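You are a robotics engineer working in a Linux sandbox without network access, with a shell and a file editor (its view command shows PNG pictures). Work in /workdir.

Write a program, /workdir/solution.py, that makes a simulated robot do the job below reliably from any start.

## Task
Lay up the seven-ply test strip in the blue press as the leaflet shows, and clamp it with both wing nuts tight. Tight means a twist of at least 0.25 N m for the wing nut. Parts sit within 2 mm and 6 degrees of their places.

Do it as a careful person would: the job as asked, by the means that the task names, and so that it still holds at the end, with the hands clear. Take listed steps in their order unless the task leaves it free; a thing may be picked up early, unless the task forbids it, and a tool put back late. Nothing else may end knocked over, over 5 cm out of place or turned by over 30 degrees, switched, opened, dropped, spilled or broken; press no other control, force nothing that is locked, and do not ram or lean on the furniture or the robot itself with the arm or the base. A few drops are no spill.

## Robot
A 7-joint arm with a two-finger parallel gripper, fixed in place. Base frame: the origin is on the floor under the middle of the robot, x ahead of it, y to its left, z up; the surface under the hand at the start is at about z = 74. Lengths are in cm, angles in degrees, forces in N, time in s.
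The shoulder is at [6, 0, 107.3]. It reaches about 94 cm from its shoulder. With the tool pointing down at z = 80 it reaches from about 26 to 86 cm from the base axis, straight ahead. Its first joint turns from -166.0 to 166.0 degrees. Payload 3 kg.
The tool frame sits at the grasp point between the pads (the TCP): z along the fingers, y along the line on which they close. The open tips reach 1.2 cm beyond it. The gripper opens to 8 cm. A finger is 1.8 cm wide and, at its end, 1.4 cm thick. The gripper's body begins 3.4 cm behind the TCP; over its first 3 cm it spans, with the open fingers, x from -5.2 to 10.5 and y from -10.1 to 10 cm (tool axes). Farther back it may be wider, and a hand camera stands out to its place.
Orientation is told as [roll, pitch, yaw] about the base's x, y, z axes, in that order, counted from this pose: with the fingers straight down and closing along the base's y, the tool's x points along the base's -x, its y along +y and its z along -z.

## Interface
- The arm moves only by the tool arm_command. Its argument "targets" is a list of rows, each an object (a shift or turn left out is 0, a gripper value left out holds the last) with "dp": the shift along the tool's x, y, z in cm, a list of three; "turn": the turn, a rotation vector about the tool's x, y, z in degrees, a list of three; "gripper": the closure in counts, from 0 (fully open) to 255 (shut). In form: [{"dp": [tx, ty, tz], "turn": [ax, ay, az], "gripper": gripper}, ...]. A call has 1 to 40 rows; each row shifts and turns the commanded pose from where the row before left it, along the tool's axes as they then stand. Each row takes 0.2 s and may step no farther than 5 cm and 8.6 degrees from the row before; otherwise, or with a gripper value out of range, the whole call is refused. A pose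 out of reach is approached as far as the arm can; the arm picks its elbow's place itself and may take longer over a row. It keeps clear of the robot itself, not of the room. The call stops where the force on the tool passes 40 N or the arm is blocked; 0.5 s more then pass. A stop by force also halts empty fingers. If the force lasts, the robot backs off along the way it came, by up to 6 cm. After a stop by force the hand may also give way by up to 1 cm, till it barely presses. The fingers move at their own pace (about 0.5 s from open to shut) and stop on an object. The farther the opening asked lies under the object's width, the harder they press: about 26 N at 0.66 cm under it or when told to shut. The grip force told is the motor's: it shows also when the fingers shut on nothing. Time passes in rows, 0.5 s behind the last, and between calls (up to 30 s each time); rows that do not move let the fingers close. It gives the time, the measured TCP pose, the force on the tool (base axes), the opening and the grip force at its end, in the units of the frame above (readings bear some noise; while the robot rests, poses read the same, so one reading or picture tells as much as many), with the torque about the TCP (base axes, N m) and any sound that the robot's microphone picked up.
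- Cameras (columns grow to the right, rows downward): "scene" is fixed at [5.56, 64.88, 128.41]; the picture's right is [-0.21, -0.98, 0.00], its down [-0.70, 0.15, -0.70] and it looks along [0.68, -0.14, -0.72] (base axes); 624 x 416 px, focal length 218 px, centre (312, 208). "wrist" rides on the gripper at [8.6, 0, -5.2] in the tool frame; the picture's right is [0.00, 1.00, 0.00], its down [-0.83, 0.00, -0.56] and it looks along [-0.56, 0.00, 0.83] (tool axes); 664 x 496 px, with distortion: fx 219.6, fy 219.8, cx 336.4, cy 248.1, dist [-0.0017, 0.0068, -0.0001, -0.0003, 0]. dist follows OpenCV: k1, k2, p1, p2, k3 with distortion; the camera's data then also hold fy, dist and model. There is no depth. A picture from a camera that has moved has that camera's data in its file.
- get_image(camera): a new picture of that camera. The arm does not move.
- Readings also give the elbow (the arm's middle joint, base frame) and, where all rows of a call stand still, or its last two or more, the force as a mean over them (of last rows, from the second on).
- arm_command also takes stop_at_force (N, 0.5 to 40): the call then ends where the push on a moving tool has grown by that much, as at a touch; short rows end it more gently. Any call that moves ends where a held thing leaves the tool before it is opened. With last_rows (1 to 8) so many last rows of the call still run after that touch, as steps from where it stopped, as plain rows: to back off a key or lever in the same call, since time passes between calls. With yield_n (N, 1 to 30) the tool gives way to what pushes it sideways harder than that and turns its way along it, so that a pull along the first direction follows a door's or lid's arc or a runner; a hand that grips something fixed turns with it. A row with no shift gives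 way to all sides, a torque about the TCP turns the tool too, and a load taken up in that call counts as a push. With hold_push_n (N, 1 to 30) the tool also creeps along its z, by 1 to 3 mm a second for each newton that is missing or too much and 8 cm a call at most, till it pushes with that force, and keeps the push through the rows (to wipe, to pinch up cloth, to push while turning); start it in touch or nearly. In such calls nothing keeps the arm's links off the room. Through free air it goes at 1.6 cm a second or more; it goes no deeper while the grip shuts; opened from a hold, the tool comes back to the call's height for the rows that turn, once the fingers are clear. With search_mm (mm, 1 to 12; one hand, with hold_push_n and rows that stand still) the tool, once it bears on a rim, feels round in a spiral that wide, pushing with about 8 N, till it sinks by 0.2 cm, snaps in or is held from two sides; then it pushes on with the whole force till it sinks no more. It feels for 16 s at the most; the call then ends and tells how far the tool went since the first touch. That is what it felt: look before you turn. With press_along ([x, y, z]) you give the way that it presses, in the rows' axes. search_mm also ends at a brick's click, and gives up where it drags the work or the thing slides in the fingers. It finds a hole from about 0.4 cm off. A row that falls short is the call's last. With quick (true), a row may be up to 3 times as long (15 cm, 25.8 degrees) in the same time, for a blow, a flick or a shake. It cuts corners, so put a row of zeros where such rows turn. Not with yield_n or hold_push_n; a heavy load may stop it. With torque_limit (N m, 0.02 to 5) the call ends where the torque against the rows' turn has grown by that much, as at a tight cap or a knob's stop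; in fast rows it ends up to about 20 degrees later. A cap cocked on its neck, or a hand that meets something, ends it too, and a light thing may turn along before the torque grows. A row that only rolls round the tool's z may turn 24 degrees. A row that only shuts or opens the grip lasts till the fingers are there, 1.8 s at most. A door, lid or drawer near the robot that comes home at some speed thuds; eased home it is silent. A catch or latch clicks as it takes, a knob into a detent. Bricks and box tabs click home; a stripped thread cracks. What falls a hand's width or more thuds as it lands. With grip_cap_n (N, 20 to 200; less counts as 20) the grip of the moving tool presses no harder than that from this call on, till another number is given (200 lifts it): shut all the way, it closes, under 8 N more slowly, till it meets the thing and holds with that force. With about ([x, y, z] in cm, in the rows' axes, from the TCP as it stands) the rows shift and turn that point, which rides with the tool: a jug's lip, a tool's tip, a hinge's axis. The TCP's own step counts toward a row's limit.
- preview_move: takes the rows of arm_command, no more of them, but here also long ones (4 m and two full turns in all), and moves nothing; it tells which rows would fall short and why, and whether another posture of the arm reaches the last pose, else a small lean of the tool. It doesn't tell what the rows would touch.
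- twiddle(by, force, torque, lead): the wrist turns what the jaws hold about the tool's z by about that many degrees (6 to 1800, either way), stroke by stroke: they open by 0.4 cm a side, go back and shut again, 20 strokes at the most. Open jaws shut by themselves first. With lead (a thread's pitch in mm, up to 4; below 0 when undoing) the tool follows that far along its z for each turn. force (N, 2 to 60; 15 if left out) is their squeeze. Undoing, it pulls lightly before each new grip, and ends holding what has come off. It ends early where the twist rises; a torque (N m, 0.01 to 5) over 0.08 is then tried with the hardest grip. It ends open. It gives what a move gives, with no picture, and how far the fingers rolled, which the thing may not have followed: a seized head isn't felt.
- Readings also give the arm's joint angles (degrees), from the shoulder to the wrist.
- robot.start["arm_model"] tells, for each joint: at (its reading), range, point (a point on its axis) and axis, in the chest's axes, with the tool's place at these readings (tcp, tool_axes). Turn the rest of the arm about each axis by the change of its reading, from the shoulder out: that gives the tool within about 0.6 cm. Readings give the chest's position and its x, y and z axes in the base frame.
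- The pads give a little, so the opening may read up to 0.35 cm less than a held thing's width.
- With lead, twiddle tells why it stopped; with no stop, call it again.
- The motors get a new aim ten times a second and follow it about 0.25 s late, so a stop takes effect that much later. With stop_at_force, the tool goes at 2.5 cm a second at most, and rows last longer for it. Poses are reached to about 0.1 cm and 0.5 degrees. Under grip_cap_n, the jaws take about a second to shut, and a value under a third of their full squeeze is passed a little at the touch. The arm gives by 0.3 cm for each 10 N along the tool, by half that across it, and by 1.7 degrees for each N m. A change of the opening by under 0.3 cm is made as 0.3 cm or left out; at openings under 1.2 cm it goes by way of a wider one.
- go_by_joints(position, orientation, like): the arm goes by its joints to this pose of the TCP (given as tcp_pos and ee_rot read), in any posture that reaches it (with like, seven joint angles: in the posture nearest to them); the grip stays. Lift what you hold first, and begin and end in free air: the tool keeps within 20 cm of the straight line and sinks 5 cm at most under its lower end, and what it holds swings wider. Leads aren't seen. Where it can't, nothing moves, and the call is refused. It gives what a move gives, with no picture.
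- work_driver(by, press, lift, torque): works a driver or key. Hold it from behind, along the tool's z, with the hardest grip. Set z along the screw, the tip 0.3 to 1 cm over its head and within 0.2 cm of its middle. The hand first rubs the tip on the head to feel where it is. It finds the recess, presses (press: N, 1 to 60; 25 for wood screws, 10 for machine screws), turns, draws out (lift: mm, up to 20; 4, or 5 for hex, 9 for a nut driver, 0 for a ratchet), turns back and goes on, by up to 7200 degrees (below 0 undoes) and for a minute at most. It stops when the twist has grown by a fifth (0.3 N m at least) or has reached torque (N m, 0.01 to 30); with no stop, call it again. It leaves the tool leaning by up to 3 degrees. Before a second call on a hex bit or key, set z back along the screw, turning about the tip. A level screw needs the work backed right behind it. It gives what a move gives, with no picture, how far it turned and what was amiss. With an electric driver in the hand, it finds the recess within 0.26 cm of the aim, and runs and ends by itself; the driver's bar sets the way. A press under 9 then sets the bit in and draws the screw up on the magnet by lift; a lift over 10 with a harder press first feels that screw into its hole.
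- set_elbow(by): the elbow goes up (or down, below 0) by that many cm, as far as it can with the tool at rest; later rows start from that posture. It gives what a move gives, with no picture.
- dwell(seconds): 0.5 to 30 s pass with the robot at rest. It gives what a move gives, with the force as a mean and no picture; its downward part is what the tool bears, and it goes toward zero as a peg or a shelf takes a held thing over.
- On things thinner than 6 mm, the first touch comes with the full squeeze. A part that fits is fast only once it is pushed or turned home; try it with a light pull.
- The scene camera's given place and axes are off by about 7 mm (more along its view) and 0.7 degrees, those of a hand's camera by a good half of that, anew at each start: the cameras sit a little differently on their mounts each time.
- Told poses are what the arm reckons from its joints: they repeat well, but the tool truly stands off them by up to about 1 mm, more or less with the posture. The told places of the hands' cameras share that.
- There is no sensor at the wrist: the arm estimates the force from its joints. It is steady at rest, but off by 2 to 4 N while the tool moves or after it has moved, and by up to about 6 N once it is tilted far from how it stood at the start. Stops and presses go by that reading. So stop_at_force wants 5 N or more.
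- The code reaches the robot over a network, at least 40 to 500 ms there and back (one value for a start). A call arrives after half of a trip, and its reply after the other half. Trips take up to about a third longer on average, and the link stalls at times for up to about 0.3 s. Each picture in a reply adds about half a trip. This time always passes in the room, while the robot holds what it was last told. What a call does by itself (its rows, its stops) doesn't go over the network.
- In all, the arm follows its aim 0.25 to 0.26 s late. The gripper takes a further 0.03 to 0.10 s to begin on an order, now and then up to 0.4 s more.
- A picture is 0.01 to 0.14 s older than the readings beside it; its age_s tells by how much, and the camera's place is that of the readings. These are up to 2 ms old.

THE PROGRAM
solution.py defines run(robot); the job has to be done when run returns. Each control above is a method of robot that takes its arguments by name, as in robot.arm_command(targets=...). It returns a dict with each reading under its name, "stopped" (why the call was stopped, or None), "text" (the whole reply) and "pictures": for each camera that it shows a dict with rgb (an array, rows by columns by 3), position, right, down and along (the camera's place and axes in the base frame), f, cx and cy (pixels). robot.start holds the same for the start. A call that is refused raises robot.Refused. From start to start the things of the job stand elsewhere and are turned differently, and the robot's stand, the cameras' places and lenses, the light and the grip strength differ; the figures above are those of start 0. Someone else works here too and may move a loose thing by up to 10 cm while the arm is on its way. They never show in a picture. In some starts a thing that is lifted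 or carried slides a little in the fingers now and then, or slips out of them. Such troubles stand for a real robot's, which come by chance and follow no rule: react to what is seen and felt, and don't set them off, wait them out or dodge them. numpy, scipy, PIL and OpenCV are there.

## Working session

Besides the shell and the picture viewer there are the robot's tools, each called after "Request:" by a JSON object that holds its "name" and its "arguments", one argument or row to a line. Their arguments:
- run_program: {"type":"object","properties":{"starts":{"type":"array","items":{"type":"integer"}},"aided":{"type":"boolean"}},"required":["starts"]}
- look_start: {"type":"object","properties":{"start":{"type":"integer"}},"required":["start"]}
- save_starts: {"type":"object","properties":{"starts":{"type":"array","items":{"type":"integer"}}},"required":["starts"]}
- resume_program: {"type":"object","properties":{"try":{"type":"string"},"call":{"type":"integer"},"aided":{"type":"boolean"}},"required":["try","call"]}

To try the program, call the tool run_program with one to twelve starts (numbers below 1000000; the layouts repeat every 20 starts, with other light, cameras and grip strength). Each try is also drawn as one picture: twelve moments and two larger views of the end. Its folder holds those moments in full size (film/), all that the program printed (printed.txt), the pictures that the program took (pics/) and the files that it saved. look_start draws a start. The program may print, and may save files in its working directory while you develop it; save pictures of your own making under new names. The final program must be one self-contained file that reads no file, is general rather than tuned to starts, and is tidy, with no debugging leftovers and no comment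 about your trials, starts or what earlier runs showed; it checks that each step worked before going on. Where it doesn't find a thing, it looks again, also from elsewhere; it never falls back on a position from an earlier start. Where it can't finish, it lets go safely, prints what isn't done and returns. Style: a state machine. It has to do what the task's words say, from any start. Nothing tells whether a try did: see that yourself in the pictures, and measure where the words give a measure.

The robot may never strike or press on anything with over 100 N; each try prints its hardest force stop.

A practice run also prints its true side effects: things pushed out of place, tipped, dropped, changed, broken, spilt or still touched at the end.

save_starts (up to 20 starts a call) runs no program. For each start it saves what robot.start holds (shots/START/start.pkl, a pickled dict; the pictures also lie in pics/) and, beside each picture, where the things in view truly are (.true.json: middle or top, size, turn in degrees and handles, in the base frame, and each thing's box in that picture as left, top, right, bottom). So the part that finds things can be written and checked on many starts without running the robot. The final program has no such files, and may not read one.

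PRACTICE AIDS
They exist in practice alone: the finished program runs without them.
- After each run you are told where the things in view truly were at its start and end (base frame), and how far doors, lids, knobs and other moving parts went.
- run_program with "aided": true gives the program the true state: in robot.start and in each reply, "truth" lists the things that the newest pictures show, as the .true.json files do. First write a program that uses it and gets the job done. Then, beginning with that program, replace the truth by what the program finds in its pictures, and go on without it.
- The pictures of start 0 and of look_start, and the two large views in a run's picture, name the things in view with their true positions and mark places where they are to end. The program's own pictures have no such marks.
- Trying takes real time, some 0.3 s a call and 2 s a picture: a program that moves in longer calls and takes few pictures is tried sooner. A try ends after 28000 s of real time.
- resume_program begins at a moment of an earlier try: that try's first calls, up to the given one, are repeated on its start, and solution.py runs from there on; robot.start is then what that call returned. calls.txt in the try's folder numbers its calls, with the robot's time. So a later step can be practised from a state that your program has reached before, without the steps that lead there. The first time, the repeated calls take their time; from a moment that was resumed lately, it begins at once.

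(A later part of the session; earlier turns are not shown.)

```bash
cd /workdir && cmp solution.py runs/075_start517/solution.py && echo same_file && python - <<'E'
import glob,cv2,numpy as np
ims=[]
for d in sorted(glob.glob('runs/075_start*')):
    im=cv2.imread(d+'/film.png')[600:1000,20:620]
    im=cv2.resize(im,(480,320),interpolation=cv2.INTER_AREA); cv2.putText(im,d[-3:],(4,22),0,.8,(0,255,0),2); ims.append(im)
cv2.imwrite('v/ends075.png',np.vstack([np.hstack(ims[k:k+3]) for k in range(0,12,3)]))
E
head -3 runs/075_start517/calls.txt; grep -i -c stop runs/075_start517/calls.txt; sed -n 1,16p solution.py; grep -n '#' solution.py | grep -v -- '# --' | cut -c1-150
```

```text
same_file
1 0.8 s arm_command
2 2.9 s go_by_joints
3 3.0 s get_image
0
"""Lay up a seven-ply test strip in the press and clamp it with two wing nuts.

Lengths are in cm, angles in degrees, and poses are 4 x 4 matrices in the base frame.
"""
from collections import namedtuple
from contextlib import suppress
from copy import copy
from functools import lru_cache
from itertools import product

import cv2
import numpy as np
from scipy.optimize import linprog
from scipy.spatial.transform import Rotation

# ---------------------------------------------------------------- the things of the job
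20:# size: length, width, thickness.  top: usual height of the top face over the bench.
21:# tint and spread: log brightness, log red/green and log green/blue against the bench.
162:# How far a fit may shift and turn a thing, or the camera on its mount, from where it was expected.
549:CRUISE = TABLE + 13.6  # the height at which the tool travels
550:STRETCH, FOREARM = 71.5, 7.8  # the wrist's longest way from the shoulder, and the forearm's radius
647:        singular = norm(path[:, [1, 5]], axis=1).min() < 4.5  # upper arm upright and wrist straight at once
729:# Points on the hand and its camera, too close together for a stud to pass between them.
969:# hold: the tool's pose in the part's frame.  width: what the shut fingers should then span.
986:# Where along its length a part may be held, best first: the heavy ones would pivot if held far from their middle.
1127:        if goal is None and kind is BEAM:  # if it has pivoted between the pads, it pivots back as it meets the bench
1182:        if climbs(part.pose, slide):  # that would drag the rack along, so the part is first pressed nearly level
1263:        raised = arm.joints - (0, 0, 0, 30, 0, 0, 0)  # an elbow that has swung aside comes back with the forearm raised
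1272:SETBACKS, STROKES = 14, 70  # the most setbacks in one step, and the most strokes for both nuts
1273:AWKWARD = 20  # a part whose best grip costs more than this is first slid to a better place
1274:SURE = 0.78  # the score from which a find is noted at once
1275:EMPTY = 0.12  # fingers that shut farther than this hold nothing
1276:ENTRY = 0.4  # how far short of its place a crossband is lowered
1277:TWIST, GIVE = 0.55, 1.7  # the twist that a nut is brought to (N m), and the wrist's give for each N m
1278:# Fingers that stand FORK apart meet a nut's wings at CONTACT degrees from their line; a stroke begins PLAY before.
1588:        if part.kind.size[0] > 10 and loss > 0.13 + 0.04 * self.setbacks:  # moved along its length, it still half fits
1596:        sure = seen.confirmed and (part.kind is not BAND or seen.score > 0.85)  # its grain can pass for its end
```

View /workdir/v/ends075.png

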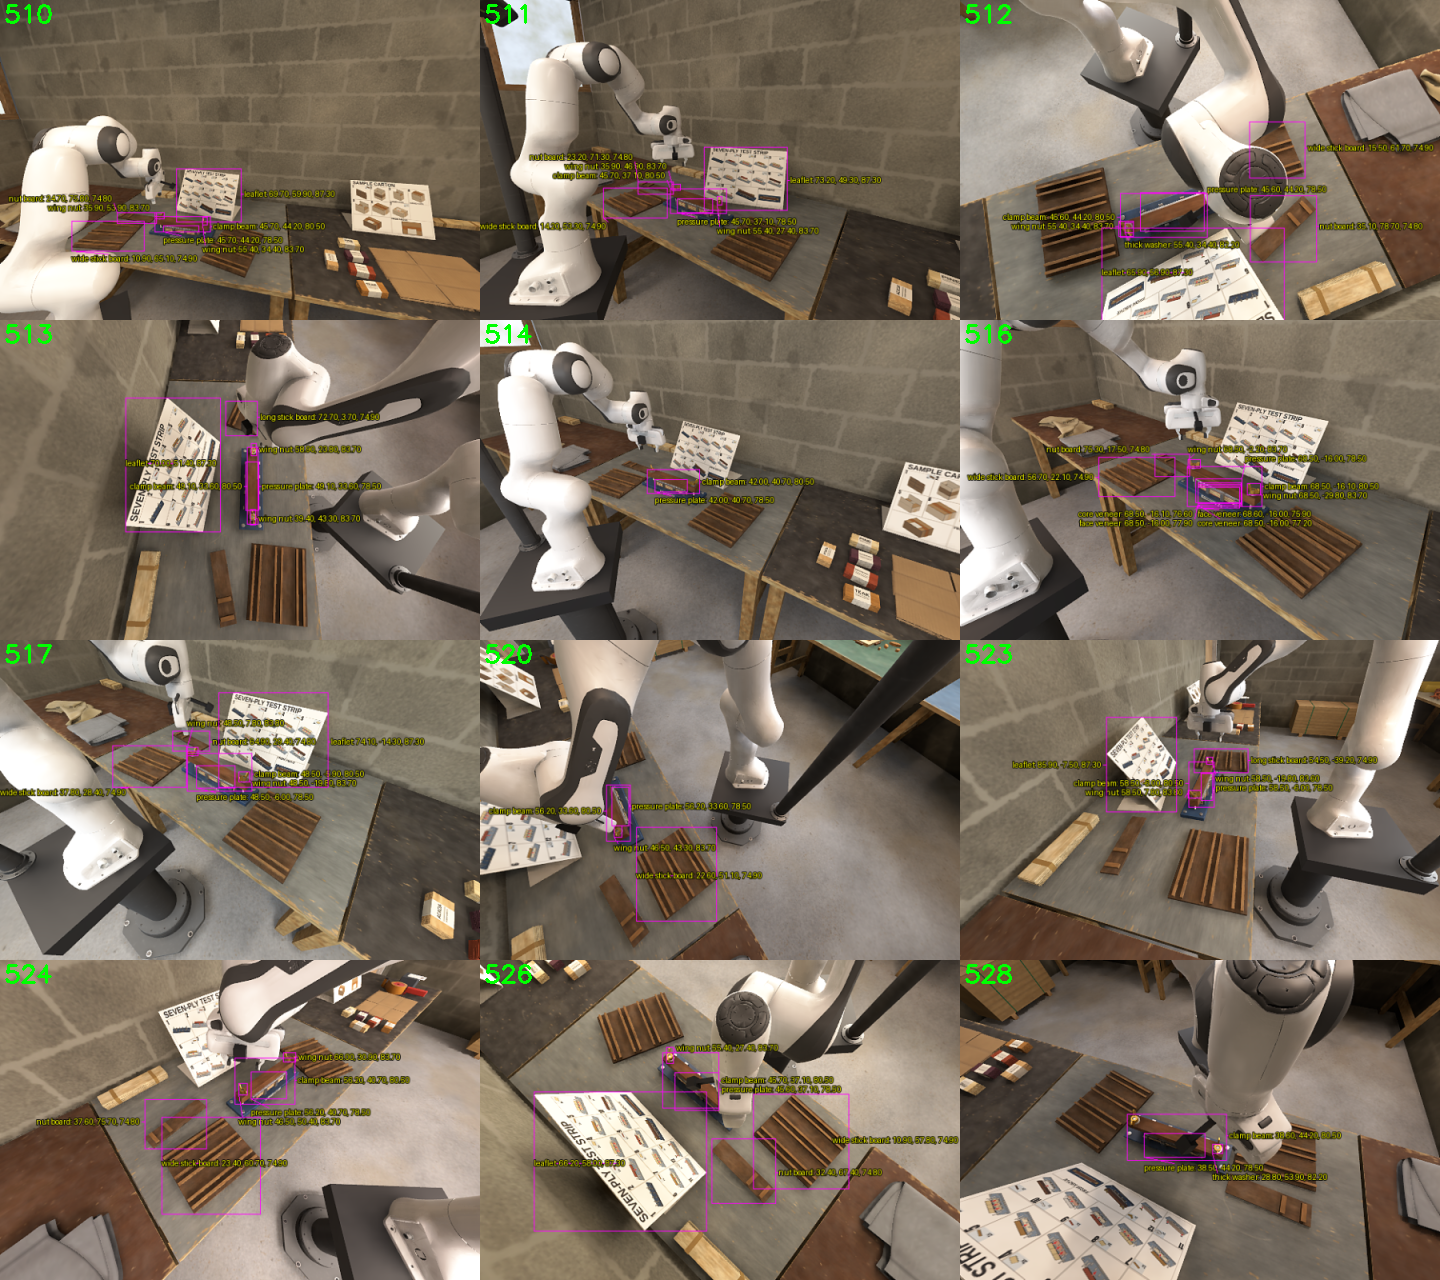

